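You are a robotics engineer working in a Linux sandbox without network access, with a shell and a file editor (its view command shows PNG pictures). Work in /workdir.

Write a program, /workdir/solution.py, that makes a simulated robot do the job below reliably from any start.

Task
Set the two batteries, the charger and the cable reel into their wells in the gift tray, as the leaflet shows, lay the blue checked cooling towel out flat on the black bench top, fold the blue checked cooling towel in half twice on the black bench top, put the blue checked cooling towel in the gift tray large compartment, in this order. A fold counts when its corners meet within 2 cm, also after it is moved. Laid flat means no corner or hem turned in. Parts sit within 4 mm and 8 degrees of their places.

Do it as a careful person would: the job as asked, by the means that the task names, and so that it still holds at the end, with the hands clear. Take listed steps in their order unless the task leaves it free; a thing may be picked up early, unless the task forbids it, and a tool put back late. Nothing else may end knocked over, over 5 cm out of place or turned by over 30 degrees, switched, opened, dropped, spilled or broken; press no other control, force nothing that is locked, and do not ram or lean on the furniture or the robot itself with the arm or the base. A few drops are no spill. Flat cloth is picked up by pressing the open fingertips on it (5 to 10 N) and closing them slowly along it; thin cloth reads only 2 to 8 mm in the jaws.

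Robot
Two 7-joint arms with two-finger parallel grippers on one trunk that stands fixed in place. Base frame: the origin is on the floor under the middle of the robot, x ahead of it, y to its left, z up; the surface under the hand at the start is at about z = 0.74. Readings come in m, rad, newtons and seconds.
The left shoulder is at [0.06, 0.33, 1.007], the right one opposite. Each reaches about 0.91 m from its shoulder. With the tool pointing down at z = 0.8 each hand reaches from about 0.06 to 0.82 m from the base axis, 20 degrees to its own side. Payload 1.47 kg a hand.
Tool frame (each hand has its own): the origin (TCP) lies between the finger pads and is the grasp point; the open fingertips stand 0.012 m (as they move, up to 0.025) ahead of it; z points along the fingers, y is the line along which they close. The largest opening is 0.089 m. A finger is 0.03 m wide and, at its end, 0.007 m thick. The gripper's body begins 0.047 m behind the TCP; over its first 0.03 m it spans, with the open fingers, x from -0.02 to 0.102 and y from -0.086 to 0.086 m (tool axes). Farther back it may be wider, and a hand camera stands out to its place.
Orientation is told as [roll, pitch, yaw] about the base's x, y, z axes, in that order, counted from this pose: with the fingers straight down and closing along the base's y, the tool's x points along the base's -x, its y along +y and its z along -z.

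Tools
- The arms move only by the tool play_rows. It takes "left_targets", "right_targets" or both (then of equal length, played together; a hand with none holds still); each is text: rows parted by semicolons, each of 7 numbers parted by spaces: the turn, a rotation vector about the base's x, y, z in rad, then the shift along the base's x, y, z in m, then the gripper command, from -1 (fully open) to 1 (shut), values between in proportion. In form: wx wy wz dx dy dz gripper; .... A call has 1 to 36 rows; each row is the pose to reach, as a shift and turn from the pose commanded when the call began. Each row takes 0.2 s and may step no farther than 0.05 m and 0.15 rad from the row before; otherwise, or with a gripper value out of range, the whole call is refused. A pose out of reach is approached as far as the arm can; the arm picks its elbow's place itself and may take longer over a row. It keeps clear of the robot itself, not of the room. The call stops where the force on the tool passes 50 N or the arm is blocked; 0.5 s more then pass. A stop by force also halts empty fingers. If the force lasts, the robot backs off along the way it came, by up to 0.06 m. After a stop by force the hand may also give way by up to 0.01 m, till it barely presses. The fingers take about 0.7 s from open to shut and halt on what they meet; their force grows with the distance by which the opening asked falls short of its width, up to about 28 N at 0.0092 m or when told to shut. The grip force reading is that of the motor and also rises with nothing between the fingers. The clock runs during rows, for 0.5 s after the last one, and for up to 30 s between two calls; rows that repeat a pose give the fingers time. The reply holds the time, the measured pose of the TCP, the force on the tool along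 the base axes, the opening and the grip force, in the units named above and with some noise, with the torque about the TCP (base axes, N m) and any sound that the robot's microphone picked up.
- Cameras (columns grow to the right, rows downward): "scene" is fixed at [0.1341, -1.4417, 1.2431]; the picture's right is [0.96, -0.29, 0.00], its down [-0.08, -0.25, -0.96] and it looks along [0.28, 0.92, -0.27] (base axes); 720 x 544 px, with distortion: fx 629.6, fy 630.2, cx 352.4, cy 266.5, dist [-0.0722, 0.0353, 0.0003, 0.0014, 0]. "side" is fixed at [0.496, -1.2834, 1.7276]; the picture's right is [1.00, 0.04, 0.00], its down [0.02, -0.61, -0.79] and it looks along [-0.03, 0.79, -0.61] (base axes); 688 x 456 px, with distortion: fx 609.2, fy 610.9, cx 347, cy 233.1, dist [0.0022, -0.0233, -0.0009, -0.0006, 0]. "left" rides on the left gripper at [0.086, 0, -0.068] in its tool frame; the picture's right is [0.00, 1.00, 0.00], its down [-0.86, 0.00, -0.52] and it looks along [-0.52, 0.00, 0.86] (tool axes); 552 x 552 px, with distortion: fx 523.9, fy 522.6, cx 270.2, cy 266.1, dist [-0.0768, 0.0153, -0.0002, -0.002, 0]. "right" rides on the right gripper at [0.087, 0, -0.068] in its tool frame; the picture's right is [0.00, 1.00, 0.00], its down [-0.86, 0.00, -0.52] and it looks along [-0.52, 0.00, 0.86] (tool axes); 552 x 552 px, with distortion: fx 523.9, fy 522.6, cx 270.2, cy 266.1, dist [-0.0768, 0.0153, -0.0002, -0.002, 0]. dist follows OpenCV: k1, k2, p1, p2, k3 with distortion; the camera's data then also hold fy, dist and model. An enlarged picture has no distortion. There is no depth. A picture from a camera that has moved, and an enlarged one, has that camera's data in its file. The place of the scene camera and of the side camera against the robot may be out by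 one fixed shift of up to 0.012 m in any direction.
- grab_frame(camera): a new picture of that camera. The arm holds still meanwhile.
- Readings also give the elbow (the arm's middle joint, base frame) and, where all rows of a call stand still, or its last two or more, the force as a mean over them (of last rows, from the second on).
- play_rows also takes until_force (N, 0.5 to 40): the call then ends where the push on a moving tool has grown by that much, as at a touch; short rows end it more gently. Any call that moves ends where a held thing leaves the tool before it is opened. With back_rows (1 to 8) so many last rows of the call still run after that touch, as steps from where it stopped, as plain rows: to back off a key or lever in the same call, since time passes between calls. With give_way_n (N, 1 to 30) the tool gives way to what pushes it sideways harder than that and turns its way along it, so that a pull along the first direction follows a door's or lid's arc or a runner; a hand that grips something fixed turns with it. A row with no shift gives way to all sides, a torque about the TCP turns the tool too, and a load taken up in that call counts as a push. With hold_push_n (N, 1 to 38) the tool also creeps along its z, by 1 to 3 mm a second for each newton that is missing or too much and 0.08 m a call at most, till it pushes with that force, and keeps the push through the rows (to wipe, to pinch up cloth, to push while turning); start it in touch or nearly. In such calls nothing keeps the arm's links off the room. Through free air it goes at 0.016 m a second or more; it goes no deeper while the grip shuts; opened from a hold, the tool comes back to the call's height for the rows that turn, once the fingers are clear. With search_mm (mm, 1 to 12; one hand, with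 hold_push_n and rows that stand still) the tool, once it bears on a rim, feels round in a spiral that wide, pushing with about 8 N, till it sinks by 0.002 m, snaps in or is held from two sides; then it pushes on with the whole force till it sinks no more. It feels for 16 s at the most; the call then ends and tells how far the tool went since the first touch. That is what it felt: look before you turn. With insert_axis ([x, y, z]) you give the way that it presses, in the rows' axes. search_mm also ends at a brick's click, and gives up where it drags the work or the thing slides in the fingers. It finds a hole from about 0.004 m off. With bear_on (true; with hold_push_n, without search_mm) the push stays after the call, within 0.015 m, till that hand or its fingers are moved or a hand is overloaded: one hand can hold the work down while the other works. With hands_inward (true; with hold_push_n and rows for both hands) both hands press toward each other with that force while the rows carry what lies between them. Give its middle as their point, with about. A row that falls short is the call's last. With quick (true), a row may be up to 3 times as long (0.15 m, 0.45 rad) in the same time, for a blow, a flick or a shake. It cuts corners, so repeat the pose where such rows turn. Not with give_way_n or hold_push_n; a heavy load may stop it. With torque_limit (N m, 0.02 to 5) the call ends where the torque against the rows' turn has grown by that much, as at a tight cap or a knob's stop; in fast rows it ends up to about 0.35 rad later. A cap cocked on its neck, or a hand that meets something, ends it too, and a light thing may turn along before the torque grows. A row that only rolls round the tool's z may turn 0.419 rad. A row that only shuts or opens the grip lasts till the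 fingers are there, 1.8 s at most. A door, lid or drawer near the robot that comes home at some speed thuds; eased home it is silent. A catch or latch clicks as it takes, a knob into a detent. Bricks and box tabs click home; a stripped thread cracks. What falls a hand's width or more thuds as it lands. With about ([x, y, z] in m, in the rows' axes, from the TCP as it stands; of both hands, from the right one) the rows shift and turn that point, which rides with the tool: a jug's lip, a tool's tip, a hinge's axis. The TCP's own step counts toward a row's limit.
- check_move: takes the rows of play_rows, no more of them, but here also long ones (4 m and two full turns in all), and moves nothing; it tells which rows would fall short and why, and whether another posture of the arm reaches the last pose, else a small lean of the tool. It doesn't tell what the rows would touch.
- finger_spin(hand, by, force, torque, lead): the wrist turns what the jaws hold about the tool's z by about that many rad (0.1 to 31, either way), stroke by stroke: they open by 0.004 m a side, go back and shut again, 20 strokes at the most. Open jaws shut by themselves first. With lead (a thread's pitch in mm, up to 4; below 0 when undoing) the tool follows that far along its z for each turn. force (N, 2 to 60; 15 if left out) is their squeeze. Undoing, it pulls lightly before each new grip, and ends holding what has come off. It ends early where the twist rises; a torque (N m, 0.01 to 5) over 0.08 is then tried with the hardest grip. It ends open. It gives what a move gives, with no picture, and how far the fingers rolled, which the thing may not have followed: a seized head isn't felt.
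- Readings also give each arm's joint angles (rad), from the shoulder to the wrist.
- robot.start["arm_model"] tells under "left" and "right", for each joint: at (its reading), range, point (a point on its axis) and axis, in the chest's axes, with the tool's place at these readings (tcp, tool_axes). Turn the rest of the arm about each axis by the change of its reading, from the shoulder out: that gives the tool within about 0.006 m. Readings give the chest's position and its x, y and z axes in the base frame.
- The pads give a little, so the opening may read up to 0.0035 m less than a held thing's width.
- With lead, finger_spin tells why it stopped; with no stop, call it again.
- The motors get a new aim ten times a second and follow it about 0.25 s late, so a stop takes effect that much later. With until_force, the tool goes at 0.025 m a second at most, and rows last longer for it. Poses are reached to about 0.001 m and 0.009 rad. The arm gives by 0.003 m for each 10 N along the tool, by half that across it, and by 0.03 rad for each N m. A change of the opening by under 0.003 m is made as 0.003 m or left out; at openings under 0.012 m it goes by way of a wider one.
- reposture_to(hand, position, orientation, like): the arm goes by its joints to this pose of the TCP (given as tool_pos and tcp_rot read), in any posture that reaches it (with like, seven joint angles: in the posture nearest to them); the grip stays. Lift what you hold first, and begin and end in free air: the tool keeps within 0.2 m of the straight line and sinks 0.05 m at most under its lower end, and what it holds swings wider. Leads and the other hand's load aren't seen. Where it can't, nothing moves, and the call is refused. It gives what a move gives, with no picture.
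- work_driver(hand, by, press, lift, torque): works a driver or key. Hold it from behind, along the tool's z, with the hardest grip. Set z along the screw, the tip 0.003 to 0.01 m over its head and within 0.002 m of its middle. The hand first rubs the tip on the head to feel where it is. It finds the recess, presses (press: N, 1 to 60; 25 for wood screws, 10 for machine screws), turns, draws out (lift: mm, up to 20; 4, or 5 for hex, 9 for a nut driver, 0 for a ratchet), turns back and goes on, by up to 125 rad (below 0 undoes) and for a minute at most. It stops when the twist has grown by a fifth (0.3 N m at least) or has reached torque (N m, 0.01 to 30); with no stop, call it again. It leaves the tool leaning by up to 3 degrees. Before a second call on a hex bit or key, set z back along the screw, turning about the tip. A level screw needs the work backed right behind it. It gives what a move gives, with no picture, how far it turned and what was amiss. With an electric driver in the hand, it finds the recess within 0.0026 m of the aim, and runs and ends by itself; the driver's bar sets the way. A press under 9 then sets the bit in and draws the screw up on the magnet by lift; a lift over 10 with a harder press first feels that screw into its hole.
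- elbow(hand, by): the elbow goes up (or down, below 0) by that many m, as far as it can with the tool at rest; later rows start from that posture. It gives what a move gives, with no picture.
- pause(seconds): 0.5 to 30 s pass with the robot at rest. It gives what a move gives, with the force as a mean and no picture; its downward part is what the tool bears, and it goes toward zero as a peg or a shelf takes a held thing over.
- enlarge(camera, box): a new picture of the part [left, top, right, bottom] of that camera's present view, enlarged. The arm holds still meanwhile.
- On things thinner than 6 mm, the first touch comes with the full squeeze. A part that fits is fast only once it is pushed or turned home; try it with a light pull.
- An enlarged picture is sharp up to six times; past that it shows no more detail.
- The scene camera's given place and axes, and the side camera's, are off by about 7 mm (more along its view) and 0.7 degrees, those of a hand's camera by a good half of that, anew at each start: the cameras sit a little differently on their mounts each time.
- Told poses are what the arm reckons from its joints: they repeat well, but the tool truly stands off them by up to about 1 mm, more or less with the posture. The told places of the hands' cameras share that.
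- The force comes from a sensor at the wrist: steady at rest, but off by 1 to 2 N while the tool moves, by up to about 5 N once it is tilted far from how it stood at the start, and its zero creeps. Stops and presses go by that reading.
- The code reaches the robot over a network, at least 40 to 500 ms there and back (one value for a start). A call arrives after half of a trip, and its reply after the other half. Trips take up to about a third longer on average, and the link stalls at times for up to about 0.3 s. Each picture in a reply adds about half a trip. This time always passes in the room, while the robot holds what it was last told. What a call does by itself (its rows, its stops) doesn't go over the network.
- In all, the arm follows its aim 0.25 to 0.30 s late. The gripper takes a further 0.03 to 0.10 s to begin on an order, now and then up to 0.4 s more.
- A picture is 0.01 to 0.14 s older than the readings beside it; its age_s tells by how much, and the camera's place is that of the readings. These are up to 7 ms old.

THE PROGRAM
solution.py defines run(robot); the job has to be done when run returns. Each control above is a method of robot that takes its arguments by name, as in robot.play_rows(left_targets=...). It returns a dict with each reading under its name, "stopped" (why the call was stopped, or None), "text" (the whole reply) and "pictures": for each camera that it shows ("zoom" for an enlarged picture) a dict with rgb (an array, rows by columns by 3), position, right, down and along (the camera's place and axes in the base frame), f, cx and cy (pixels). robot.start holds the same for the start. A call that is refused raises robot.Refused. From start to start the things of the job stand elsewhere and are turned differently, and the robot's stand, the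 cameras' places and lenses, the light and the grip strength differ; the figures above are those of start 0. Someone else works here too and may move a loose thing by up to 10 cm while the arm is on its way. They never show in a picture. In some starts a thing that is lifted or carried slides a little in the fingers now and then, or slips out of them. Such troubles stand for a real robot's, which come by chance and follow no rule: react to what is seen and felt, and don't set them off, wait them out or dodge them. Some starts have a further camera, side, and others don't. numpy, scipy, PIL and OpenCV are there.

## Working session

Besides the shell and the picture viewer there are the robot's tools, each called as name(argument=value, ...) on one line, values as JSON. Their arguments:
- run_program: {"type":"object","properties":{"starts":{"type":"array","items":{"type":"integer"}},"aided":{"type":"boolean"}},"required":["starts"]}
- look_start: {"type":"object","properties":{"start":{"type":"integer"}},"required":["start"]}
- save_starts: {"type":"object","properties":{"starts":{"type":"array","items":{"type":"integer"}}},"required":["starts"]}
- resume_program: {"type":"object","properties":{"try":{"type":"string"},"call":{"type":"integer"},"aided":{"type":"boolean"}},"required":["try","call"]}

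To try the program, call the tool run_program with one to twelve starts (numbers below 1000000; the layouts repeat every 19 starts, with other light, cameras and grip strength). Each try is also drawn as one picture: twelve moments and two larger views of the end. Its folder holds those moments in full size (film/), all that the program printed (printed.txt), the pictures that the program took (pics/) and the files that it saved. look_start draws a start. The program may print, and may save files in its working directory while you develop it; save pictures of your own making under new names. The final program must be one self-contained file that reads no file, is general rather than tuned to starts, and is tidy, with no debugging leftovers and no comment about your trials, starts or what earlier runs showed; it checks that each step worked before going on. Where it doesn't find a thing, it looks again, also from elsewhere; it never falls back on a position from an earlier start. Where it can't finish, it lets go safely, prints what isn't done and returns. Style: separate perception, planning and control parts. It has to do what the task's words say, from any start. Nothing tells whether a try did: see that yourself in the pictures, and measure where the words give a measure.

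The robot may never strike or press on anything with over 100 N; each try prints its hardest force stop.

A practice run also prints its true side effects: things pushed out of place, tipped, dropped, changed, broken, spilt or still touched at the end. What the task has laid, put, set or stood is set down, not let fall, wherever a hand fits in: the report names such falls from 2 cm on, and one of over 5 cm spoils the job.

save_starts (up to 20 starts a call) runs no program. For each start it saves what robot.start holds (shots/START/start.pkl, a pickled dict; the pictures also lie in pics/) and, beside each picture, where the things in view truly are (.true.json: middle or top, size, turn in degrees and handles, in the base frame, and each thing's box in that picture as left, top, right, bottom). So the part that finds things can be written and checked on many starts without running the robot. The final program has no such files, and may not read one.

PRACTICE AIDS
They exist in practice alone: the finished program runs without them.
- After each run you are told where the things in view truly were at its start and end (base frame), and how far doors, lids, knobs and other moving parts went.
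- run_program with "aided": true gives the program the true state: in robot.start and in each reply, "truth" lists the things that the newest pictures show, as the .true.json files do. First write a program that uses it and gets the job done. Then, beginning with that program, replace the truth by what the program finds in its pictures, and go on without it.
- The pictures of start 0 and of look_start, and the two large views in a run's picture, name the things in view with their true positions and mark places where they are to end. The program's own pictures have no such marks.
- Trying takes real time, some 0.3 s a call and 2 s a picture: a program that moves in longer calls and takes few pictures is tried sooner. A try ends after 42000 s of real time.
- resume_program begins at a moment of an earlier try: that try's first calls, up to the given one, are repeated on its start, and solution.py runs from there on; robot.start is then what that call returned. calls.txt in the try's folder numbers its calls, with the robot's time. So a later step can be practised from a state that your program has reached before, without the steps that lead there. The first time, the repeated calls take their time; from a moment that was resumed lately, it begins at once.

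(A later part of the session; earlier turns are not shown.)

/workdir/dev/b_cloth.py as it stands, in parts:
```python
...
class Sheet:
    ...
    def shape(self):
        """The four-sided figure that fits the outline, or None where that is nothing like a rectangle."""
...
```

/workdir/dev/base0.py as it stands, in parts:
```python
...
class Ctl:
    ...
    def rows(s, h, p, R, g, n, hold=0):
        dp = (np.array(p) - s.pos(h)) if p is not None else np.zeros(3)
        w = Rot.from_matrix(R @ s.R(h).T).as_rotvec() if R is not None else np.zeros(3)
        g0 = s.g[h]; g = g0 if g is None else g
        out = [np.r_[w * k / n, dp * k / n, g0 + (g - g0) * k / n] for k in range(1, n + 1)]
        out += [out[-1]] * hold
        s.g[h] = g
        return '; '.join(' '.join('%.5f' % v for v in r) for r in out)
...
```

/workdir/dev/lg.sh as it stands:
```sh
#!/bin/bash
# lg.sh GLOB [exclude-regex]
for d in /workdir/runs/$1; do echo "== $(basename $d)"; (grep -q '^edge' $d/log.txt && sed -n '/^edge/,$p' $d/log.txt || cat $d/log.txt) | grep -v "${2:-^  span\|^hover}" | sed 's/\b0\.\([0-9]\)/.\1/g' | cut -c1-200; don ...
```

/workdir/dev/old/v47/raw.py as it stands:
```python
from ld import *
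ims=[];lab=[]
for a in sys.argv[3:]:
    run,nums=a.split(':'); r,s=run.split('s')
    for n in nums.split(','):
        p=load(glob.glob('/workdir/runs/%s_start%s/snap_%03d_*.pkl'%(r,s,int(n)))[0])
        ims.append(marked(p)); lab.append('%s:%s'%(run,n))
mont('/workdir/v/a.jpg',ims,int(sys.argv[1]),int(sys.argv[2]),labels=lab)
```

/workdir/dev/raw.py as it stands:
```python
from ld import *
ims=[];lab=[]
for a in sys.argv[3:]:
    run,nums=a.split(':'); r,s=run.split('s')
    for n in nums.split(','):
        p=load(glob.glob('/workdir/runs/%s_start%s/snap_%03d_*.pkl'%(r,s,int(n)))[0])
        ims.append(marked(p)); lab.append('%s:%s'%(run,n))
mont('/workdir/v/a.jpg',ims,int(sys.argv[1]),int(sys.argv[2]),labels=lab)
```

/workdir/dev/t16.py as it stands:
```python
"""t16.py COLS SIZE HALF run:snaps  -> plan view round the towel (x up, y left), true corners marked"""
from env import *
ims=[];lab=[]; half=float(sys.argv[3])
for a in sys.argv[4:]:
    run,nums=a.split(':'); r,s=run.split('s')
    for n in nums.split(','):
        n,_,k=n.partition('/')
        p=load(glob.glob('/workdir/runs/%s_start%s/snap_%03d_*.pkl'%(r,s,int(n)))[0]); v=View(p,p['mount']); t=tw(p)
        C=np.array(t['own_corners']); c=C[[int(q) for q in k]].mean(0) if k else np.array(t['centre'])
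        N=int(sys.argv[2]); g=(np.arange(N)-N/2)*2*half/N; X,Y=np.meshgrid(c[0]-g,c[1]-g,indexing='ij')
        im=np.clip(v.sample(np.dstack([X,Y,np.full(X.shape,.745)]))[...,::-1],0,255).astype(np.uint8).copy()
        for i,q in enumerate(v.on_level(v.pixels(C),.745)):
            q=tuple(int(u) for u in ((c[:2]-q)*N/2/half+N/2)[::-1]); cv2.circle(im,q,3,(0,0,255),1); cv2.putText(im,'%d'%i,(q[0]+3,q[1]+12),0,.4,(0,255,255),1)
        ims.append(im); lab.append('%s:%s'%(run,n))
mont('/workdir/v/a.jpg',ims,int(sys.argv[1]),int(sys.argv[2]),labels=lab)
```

resume_program(try="048_start25", call=248, aided=true)

```text
start 25: the program ran to its end; ended at 530 s after 49 calls; force stops 0; side effects: none; picture: runs/054_start25/film.png
truly, at the start (base frame, m): gift battery middle [0.492, 0.223, 0.749], turned -96.0 degrees; gift battery middle [0.323, -0.044, 0.749], turned -94.0 degrees; charger middle [0.321, -0.263, 0.751], turned 9.0 degrees; cable reel middle [0.473, 0.092, 0.749], turned -98.0 degrees; blue checked cooling towel middle [0.56, 0.485, 0.757], its own corners [[0.533, 0.569, 0.741], [0.462, 0.522, 0.741], [0.642, 0.403, 0.749], [0.724, 0.524, 0.741]], 32% lying open; black bench top top [0.62, 0.13, 0.74], turned 90.0 degrees; gift tray large compartment top [0.51, -0.141, 0.744], turned -90.0 degrees; gift tray middle [0.51, -0.19, 0.755], turned -90.0 degrees
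truly, at the end (base frame, m): gift battery middle [0.416, -0.29, 0.753], turned -1.0 degrees; gift battery middle [0.458, -0.29, 0.753], turned 0.0 degrees; charger middle [0.519, -0.29, 0.755], turned -90.0 degrees; cable reel middle [0.59, -0.291, 0.753], turned -100.0 degrees; blue checked cooling towel middle [0.378, 0.12, 0.744], its own corners [[0.313, 0.025, 0.744], [0.318, 0.02, 0.741], [0.335, 0.033, 0.749], [0.321, 0.018, 0.756]], 26% lying open; black bench top top [0.62, 0.13, 0.74], turned 90.0 degrees; gift tray large compartment top [0.51, -0.141, 0.744], turned -90.0 degrees; gift tray middle [0.51, -0.19, 0.755], turned -90.0 degrees
```

resume_program(try="048_start21", call=244, aided=true)

```text
start 21: the program ran to its end; ended at 553 s after 48 calls; force stops 0; side effects: none; picture: runs/055_start21/film.png
truly, at the start (base frame, m): gift battery middle [0.488, 0.038, 0.749], turned -98.0 degrees; gift battery middle [0.417, -0.225, 0.749], turned 79.0 degrees; charger middle [0.423, -0.382, 0.751], turned -110.0 degrees; cable reel middle [0.576, -0.104, 0.749], turned 63.0 degrees; blue checked cooling towel middle [0.65, 0.381, 0.758], its own corners [[0.583, 0.434, 0.741], [0.541, 0.366, 0.741], [0.757, 0.375, 0.742], [0.744, 0.485, 0.741]], 29% lying open; black bench top top [0.72, -0.02, 0.74], turned 90.0 degrees; gift tray large compartment top [0.61, -0.291, 0.744], turned -90.0 degrees; gift tray middle [0.61, -0.34, 0.755], turned -90.0 degrees; leaflet middle [0.905, -0.311, 0.873], turned -85.0 degrees
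truly, at the end (base frame, m): gift battery middle [0.558, -0.442, 0.753], turned 0.0 degrees; gift battery middle [0.516, -0.44, 0.754], turned -1.0 degrees; charger middle [0.619, -0.44, 0.755], turned -90.0 degrees; cable reel middle [0.689, -0.44, 0.753], turned 62.0 degrees; blue checked cooling towel middle [0.474, 0.021, 0.744], its own corners [[0.406, -0.072, 0.744], [0.409, -0.077, 0.744], [0.405, -0.073, 0.75], [0.409, -0.075, 0.749]], 26% lying open; black bench top top [0.72, -0.02, 0.74], turned 90.0 degrees; gift tray large compartment top [0.61, -0.291, 0.744], turned -90.0 degrees
```

```bash
cd /workdir/dev; cat > mix.py <<'E'
"""mix.py SIZE 054s25:2,3,p6 ... one row per run; pN = plan view of snap N"""
import subprocess,cv2,numpy as np,sys
S=int(sys.argv[1]); rows=[]
for a in sys.argv[2:]:
    run,nums=a.split(':'); row=[]
    for n in nums.split(','):
        subprocess.run('python3 t16.py 1 %d .135 %s:%s'%(S,run,n[1:]) if n[0]=='p' else 'python3 raw.py 1 %d %s:%s'%(S,run,n),shell=True)
        im=cv2.imread('../v/a.jpg'); row.append(cv2.resize(im,(im.shape[1]*int(S*.76)//im.shape[0],int(S*.76)),interpolation=cv2.INTER_AREA))
    rows.append(np.hstack(row))
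W=max(r.shape[1] for r in rows); cv2.imwrite('../v/a.jpg',np.vstack([np.pad(r,((0,0),(0,W-r.shape[1]),(0,0))) for r in rows]))
E
./lg.sh '05[45]*'; python3 mix.py 380 054s25:2,3,4,5,p6 055s21:2,3,4,5,p6
```

```text
== 054_start25
048s25
half 0 [.297 .215] 11,-192,4 21,-196,0 -6,198,2 -25,189,0 SPREAD 395
  touch (2.000 .869 10.270 -6.193)
pinched 4.100
folded 2 [.319 .029] -14,-3,4 0,-8,0 20,16,5 -7,-4,22 SPREAD 39
  hold 10.042 [-.66 -.26  7.61]
  f [.7 .2 .1]
brush0 3 [.316 .027] -11,-1,1 2,-7,0 15,13,7 -6,-4,15 SPREAD 30
  f [.5 .4 .4]
brush1 4 [.323 .025] -10,0,5 -5,-5,0 15,10,8 -1,-4,16 SPREAD 27
  f [.2 .2 .3]
brush2 5 [.322 .024] -9,1,3 -4,-4,0 13,9,8 -1,-6,15 SPREAD 24
done 6 [.322 .024] -9,1,3 -4,-4,0 13,9,8 -1,-6,15 SPREAD 24
== 055_start21
048s21
half 0 [.401 .119] 5,-191,6 10,-195,7 -9,198,0 -5,187,2 SPREAD 394
  touch (2.000 1.168 8.120 3.460)
pinched 7.200
folded 2 [ .408 -.073] -2,3,4 2,-4,5 -2,3,9 2,-2,9 SPREAD 8
  hold 10.816 [-.43 -.43  8.31]
  f [ .1 -.4 -.4]
brush0 3 [ .408 -.073] -2,3,4 2,-4,5 -2,3,9 2,-2,9 SPREAD 8
  f [-.2 -.2 -.4]
brush1 4 [ .408 -.074] -2,3,4 2,-3,5 -2,2,10 2,-1,9 SPREAD 8
  f [ .1 -.3 -.5]
brush2 5 [ .407 -.074] -1,2,3 2,-3,3 -2,1,8 2,-1,8 SPREAD 8
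done 6 [ .407 -.074] -1,2,3 2,-3,3 -2,1,9 2,-1,8 SPREAD 8
```

View /workdir/v/a.jpg

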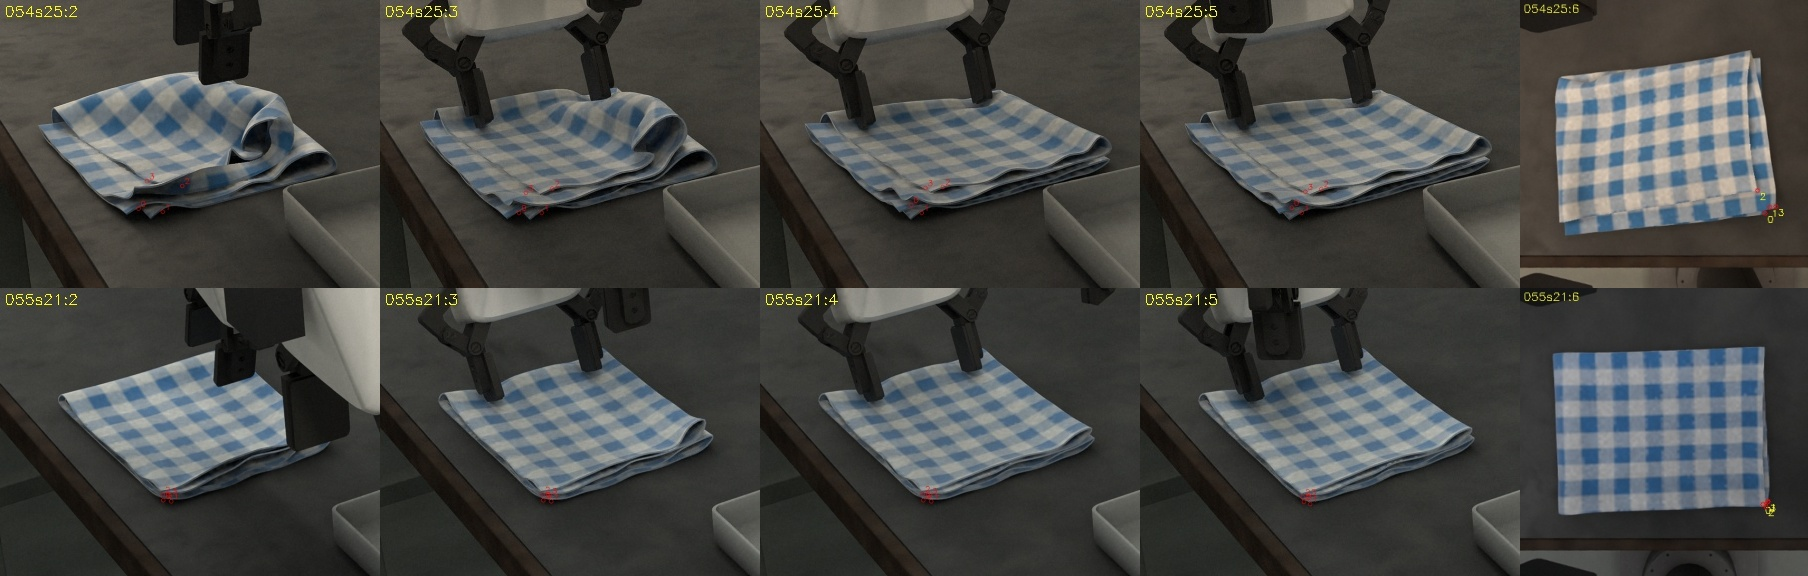

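```bash
cd /workdir; wc -l dev/*.py; cat dev/mk.sh; ls runs | tail -20
```

```text
     9 dev/_st.py
   126 dev/a_head.py
   232 dev/b_cloth.py
   223 dev/b_see.py
   162 dev/b_tray.py
    61 dev/base0.py
   197 dev/c_cloth.py
    81 dev/c_ctl.py
   126 dev/c_plan.py
     9 dev/cz.py
   143 dev/d_ctl.py
   112 dev/dbg.py
   113 dev/dbg2.py
    31 dev/e1.py
   414 dev/e_cloth.py
   297 dev/e_parts.py
    28 dev/env.py
     7 dev/lay.py
    28 dev/ld.py
    10 dev/mix.py
    18 dev/mkr.py
    18 dev/mont.py
     8 dev/raw.py
     4 dev/sub.py
    15 dev/t1.py
     4 dev/t10.py
    14 dev/t11.py
    15 dev/t12.py
    21 dev/t13.py
    10 dev/t14.py
     7 dev/t15.py
    15 dev/t16.py
    14 dev/t2.py
    20 dev/t3.py
    24 dev/t4.py
    15 dev/t5.py
    11 dev/t6.py
    15 dev/t7.py
    16 dev/t8.py
    12 dev/t9.py
     8 dev/x1.py
    21 dev/x10.py
    43 dev/x11.py
    20 dev/x2.py
    10 dev/x3.py
     8 dev/x4.py
     9 dev/x5.py
    24 dev/x6.py
    30 dev/x7.py
     7 dev/x8.py
    27 dev/x9.py
  2892 total
#!/bin/bash
cd /workdir/dev; cat a_head.py b_see.py b_tray.py $(ls b_cloth.py 2>/dev/null) c_plan.py $(ls c_cloth.py 2>/dev/null) d_ctl.py e_parts.py $(ls e_cloth.py 2>/dev/null) dbg2.py "$@" > ../solution.py; python3 -m py_compile ../solution.py
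047_start2
047_start5
047_start7
047_start8
047_start9
048_start19
048_start20
048_start21
048_start22
048_start23
048_start24
048_start25
048_start26
049_start21
050_start25
051_start21
052_start25
053_start25
054_start25
055_start21
```

```bash
cd /workdir/dev; cat a_head.py b_see.py
```

```text
import contextlib
import functools
import itertools
import math
from dataclasses import dataclass, replace

import cv2
import numpy as np
from scipy import ndimage
from scipy.interpolate import BPoly
from scipy.optimize import least_squares
from scipy.spatial.transform import Rotation

HANDS = ("left", "right")
SIDE = {"left": 1, "right": -1}
FULL_OPENING = 0.089
TOOL_DOWN = np.diag([-1.0, 1.0, -1.0])
SHOULDER = {"left": np.array([0.06, 0.33]), "right": np.array([0.06, -0.33])}
UP = np.array([0.0, 0.0, 1.0])
BENCH_Z = 0.74
MOST_STRETCH = 0.625
MOUNT_SPREAD = np.array([0.003, 0.003, 0.003, 0.005, 0.005, 0.005])


def unit(v):
    v = np.asarray(v, float)
    return v / max(np.linalg.norm(v), 1e-12)


def heading(angle):
    return np.array([math.cos(angle), math.sin(angle)])


def angle_of(v):
    return math.atan2(v[1], v[0])


def wrap(angle, around=0.0, period=2 * math.pi):
    """The equivalent of an angle that lies nearest to `around`."""
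    return around + (angle - around + period / 2) % period - period / 2


def left_of(v):
    return np.array([-v[1], v[0]])


def at_height(xy, z):
    return np.array([xy[0], xy[1], z])


def bounding_box(outline):
    """The smallest rectangle round an outline: its middle, the direction of its length, its length and width."""
    middle, sides, turn = cv2.minAreaRect(np.float32(outline * 1000))
    yaw = math.radians(turn) + (math.pi / 2 if sides[0] < sides[1] else 0.0)
    return np.array(middle) / 1000, yaw, max(sides) / 1000, min(sides) / 1000


def disc(size):
    return cv2.getStructuringElement(cv2.MORPH_ELLIPSE, (round(size) | 1,) * 2)


@dataclass
class Pose:
    """A hand's state: TCP, turn about the vertical (not wrapped), lean and jaw opening.

    `lean` points the way the wrist is tipped away from the TCP; its length is the angle."""
    p: np.ndarray
    yaw: float
    lean: np.ndarray = (0.0, 0.0)
    opening: float = FULL_OPENING

    def __post_init__(self):
        self.p = np.array(self.p, float)
        self.lean = np.array(self.lean, float)

    @property
    def axes(self):
        tip = Rotation.from_rotvec([-self.lean[1], self.lean[0], 0.0])
        return (tip * Rotation.from_rotvec([0.0, 0.0, self.yaw])).as_matrix() @ TOOL_DOWN

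    @staticmethod
    def from_axes(p, axes, near_yaw, opening):
        back = -axes[:, 2]
        lean = unit(back[:2]) * math.acos(np.clip(back[2], -1, 1))
        upright = Rotation.from_rotvec([lean[1], -lean[0], 0.0]).as_matrix() @ axes
        return Pose(p, wrap(angle_of(-upright[:2, 0]), near_yaw), lean, opening)

    def but(self, **changes):
        return replace(self, **changes)

    def shifted(self, shift):
        return replace(self, p=self.p + shift)

    def at_z(self, z):
        return replace(self, p=at_height(self.p, z))

    def toward(self, other, share):
        def mix(a, b):
            return a + (b - a) * share
        return Pose(mix(self.p, other.p), mix(self.yaw, other.yaw), mix(self.lean, other.lean),
                    mix(self.opening, other.opening))

    def turn_to(self, other):
        return abs(other.yaw - self.yaw) + np.linalg.norm(other.lean - self.lean)


def arm_stretch(hand, pose):
    """How far the wrist joint has to be from the shoulder for this pose."""
    along = pose.axes[:, 2]
    d = pose.p - 0.247 * along - at_height(SHOULDER[hand], 1.007)
    return math.hypot(d @ along, np.linalg.norm(np.cross(d, along)) - 0.076)


def wrist_offset(hand, pose):
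    return pose.p[:2] - 0.247 * pose.axes[:2, 2] - SHOULDER[hand]


def within_reach(hand, pose):
    """The pose, leant toward the shoulder or away from it as far as is needed to reach it."""
    home = unit(SHOULDER[hand] - pose.p[:2]) * (1 if arm_stretch(hand, pose) > MOST_STRETCH else -1)
    for extra in np.arange(0.0, 1.1, 0.02):
        leant = pose.but(lean=pose.lean + extra * home)
        if arm_stretch(hand, leant) <= MOST_STRETCH and np.linalg.norm(wrist_offset(hand, leant)) > 0.18:
            return leant
    return pose



# ---------------------------------------------------------------- perception: cameras

class View:
    """A picture and its camera. `mount` corrects the camera's place (shift, turn) on its hand."""

    def __init__(self, picture, mount=(0.0,) * 6):
        self.picture = picture
        told = np.column_stack([picture["right"], picture["down"], picture["along"]])
        self.centre = picture["position"] + told @ mount[:3]
        self.axes = told @ Rotation.from_rotvec(mount[3:]).as_matrix()
        self.focal = np.array([picture["f"], picture.get("fy", picture["f"])])
        self.middle = np.array([picture["cx"], picture["cy"]])
        self.lens = np.array(picture.get("dist", np.zeros(5)), float)
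        self.size = np.array(picture["rgb"].shape[1::-1])

    def rgb(self):
        """The picture without its colour cast, judged by its dull pixels."""
        rgb = self.picture["rgb"].astype(np.float32)
        sample = cv2.blur(rgb, (5, 5))[::4, ::4].reshape(-1, 3) + 1
        shares = sample / sample.mean(axis=1, keepdims=True)
        dull = (np.ptp(shares, axis=1) < 0.3) & (sample.min(axis=1) > 12) & (sample.max(axis=1) < 240)
        return rgb / np.median(shares[dull], axis=0) if dull.sum() > 200 else rgb

    def slopes(self, points):
        local = (np.asarray(points, float) - self.centre) @ self.axes
        return local[..., :2] / np.maximum(local[..., 2:], 1e-3)

    def pixels(self, points):
        x, y = np.moveaxis(np.clip(self.slopes(points), -1.2, 1.2), -1, 0)
        k1, k2, p1, p2, k3 = self.lens
        r2 = x * x + y * y
        radial = 1 + r2 * (k1 + r2 * (k2 + r2 * k3))
        bent = np.stack([x * radial + 2 * p1 * x * y + p2 * (r2 + 2 * x * x),
                         y * radial + 2 * p2 * x * y + p1 * (r2 + 2 * y * y)], axis=-1)
        return self.middle + self.focal * bent

    def slopes_at(self, pixels):
        bent = (np.asarray(pixels, float).reshape(-1, 1, 2) - self.middle) / self.focal
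        return cv2.undistortPoints(bent, np.eye(3), self.lens).reshape(-1, 2)

    def on_level(self, pixels, z):
        """Where the rays of these pixels meet the level plane at height z."""
        slopes = self.slopes_at(pixels)
        rays = np.column_stack([slopes, np.ones(len(slopes))]) @ self.axes.T
        return self.centre[:2] + rays[:, :2] * (z - self.centre[2]) / np.minimum(rays[:, 2:], -1e-3)

    def shows(self, points, margin=3):
        """Which points lie in the picture, clear of its border and of the open fingers."""
        pixels, slopes = self.pixels(points), self.slopes(points)
        inside = np.all((pixels >= margin) & (pixels <= self.size - 1 - margin), axis=-1)
        return inside & ~((slopes[..., 1] > 0.15) & (np.abs(slopes[..., 0]) > 0.33))

    def sample(self, points, image=None):
        """The colours (or the values of `image`) seen at a two-dimensional array of points."""
        at = self.pixels(points).astype(np.float32)
        return cv2.remap(self.rgb if image is None else image, at[..., 0], at[..., 1], cv2.INTER_LINEAR)


# ---------------------------------------------------------------- perception: rigid parts

def rounded_cylinder(radius, length, edge):
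    """Points on the rims of a cylinder that stands along z."""
    around = np.linspace(0, 2 * math.pi, 48, endpoint=False)
    return np.array([[*heading(a) * (radius - edge * (1 - math.cos(b))),
                      end * (length / 2 - edge * (1 - math.sin(b)))]
                     for a in around for b in (0.0, 0.8, 1.57) for end in (-1, 1)])


def rounded_box(size, edge):
    ball = np.array([unit(v) for v in itertools.product((0, 1, 2), repeat=3) if any(v)])
    corner = np.array(size) / 2 - edge + edge * ball
    return np.concatenate([corner * signs for signs in itertools.product((-1, 1), repeat=3)])


@dataclass(eq=False)
class Kind:
    """A kind of part, with points on its surface and the mix of red, green and blue that shows it up.

    Its x axis is its length and points to its marked end: a battery's plus pole, the charger's port."""
    name: str
    length: float
    width: float
    height: float
    hull: np.ndarray
    colour: tuple


BATTERY = Kind("battery", 0.065, 0.018, 0.018, rounded_cylinder(0.009, 0.065, 0.001)[:, ::-1], (-1, 0, 1))
CHARGER = Kind("charger", 0.052, 0.036, 0.022, rounded_box((0.052, 0.036, 0.022), 0.003), (0.4, 0.4, 0.2))
REEL = Kind("cable reel", 0.046, 0.046, 0.018, rounded_cylinder(0.023, 0.018, 0.0003), (1, -1, 0))
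COMPASS = np.array([heading(a) for a in np.linspace(0, 2 * math.pi, 40, endpoint=False)])


@dataclass(eq=False)
class Part:
    """A part as seen. `outline` is its extent in the picture toward each point of the COMPASS."""
    kind: Kind
    p: np.ndarray
    yaw: float
    outline: np.ndarray = None
    misfit: float = 0.0

    def points(self, local):
        return self.p + np.asarray(local) @ Rotation.from_rotvec(self.yaw * UP).as_matrix().T

    def gap_to(self, other):
        return np.linalg.norm((self.p - other.p)[:2])

    def nudged(self, x, y, turn):
        return replace(self, p=self.p + [x, y, 0.0], yaw=self.yaw + turn)

    def outline_errors(self, view, swell):
        """How far, in pixels, the seen outline stands out from the expected one all around."""
        extents = view.slopes(self.points(self.kind.hull)) @ COMPASS.T
        seen, most = self.outline - swell / view.focal[0], extents.max(axis=0)
        if self.kind is CHARGER:  # a shaded side may be as dark as the bench
            least = extents[self.kind.hull[:, 2] > self.kind.height / 2 - 0.0031].max(axis=0)
            return (seen - np.clip(seen, least, most)) * view.focal[0]
        return (seen - most) * view.focal[0]


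def colour_signal(rgb, kind):
    signal = rgb @ np.float32(kind.colour)
    return signal * (np.ptp(rgb, axis=2) < 0.3 * rgb.max(axis=2)) if kind is CHARGER else signal


def has_colour(rgb, kind):
    return colour_signal(rgb, kind) > (0.4 if kind is BATTERY else 0.12) * (rgb @ np.abs(np.float32(kind.colour)) + 40)


def coloured_patches(view, kind):
    """Outlines (pixels) of the patches that have the colour of this kind of part."""
    rgb = cv2.GaussianBlur(view.rgb, (0, 0), 0.7)
    signal = colour_signal(rgb, kind)
    if kind is CHARGER:
        dark, light = np.percentile(signal, [35, 99.8])
        levels = [(signal > dark + share * (light - dark), 0.35) for share in (0.35, 0.55, 0.8)]
    else:
        levels = [(has_colour(rgb, kind), 0.25)]
    for seeds, share in levels:
        labels, _ = ndimage.label(cv2.morphologyEx(seeds.astype(np.uint8), cv2.MORPH_CLOSE, np.ones((5, 5))))
        for index, box in enumerate(ndimage.find_objects(labels), 1):
            if not 120 < (labels[box] == index).sum() < 60000:
                continue
            pad = 4 + (box[0].stop - box[0].start) // 3
            box = tuple(slice(max(s.start - pad, 0), s.stop + pad) for s in box)
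            seed = labels[box] == index
            ground = np.percentile(signal[box][~seed], 60) if kind is CHARGER else 0.0
            level = ground + share * (np.median(signal[box][seed]) - ground)
            fine = cv2.resize(signal[box], None, fx=3, fy=3, interpolation=cv2.INTER_LINEAR) > level
            pieces, _ = ndimage.label(fine)
            own = np.isin(pieces, np.unique(pieces[1::3, 1::3][seed])) & fine
            if own.any():
                hull = cv2.convexHull(cv2.findNonZero(own.astype(np.uint8))).reshape(-1, 2)
                yield (hull - 1) / 3 + [box[1].start, box[0].start]


def fit_part(view, guess, pixels):
    """The pose near the guess in which a part best explains an outline; its misfit is in metres."""
    guess = replace(guess, outline=(view.slopes_at(pixels) @ COMPASS.T).max(axis=0))
    freedom = np.array([0.05, 0.05, 1.0])

    def errors(v):
        return np.concatenate([guess.nudged(*v[:3] * freedom).outline_errors(view, v[3]), v[:3], [2 * v[3] - 1]])

    fit = least_squares(errors, [0, 0, 0, 0.5], loss="soft_l1", f_scale=0.7, x_scale="jac", max_nfev=40)
    part = guess.nudged(*fit.x[:3] * freedom)
    part.misfit = np.sqrt(np.mean(fit.fun[:-4] ** 2)) * np.linalg.norm(part.p - view.centre) / view.focal[0]
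    return part


def find_parts(view, kind, tray):
    """The parts of a kind that lie on the bench, wholly in view."""
    parts = []
    for pixels in coloured_patches(view, kind):
        z = BENCH_Z + kind.height / 2
        middle, yaw, length, _ = bounding_box(view.on_level(pixels, z))
        p = at_height(middle, z)
        if 0.7 < length / kind.length < 1.6 and not tray.covers(p) and not tray.in_leaflet_zone(p):
            fits = [fit_part(view, Part(kind, p, yaw + extra), pixels)
                    for extra in ((0.0, math.pi / 2) if kind is CHARGER else (0.0,))]
            parts.append(min(fits, key=lambda part: part.misfit))
    parts = sorted((p for p in parts if p.misfit < 0.0009 and view.shows(p.points(kind.hull)).all()),
                   key=lambda part: part.misfit)
    return [part for k, part in enumerate(parts) if all(part.gap_to(better) > 0.015 for better in parts[:k])]


def fit_mount(sightings):
    """A hand camera's mounting error from pictures of one resting part: (mount, misfits in pixels)."""
    first = sightings[0][1]

    def errors(v):
        rows = []
        for picture, seen in sightings:
            part = replace(first, outline=seen.outline).nudged(*v[6:8] / 1000, v[8] / 30)
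            errors = part.outline_errors(View(picture, v[:6] * MOUNT_SPREAD), 0.0)
            rows.append(errors - np.clip(errors.mean(), v[9] - 0.4, v[9] + 0.4))
        return np.concatenate([*rows, v[:6], [1e-3 * v[8], 2 * (v[9] - 0.5)]])

    fit = least_squares(errors, np.zeros(10), loss="soft_l1", f_scale=1.0)
    misfits = fit.fun[:-8].reshape(len(sightings), -1)
    return fit.x[:6] * MOUNT_SPREAD, np.sqrt(np.mean(misfits ** 2, axis=1))


def pointed_right_way(view, part):
    """The part with its yaw toward its marked end, as told by the end that faces the camera."""
    if part.kind is REEL:
        return part
    part = replace(part, yaw=wrap(part.yaw, angle_of(view.centre - part.p), math.pi))
    up, across = np.meshgrid(np.arange(-28, 21) * 0.00025, np.arange(-52, 53) * 0.00025, indexing="ij")
    face = view.sample(part.points(np.dstack([np.full(up.shape, part.kind.length / 2), across, up])))
    off_middle = np.abs(across[0])
    if part.kind is BATTERY:  # the bare metal disc is smaller at the plus pole
        face = face[16:, off_middle < 0.0076]
        blue = (face[..., 2] - face[..., 0]) / (face[..., 2] + face[..., 0] + 10)
        marked = np.percentile((blue < 0.5 * np.percentile(blue, 92)).sum(axis=1), 85) * 0.00025 < 0.0098
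    else:  # the port is a dark slot
        light = face.mean(axis=2) + 2
        marked = np.min(light[:, off_middle < 0.004].mean(axis=1) / light[:, off_middle > 0.009].mean(axis=1)) < 0.6
    return part if marked else replace(part, yaw=part.yaw + math.pi)
```

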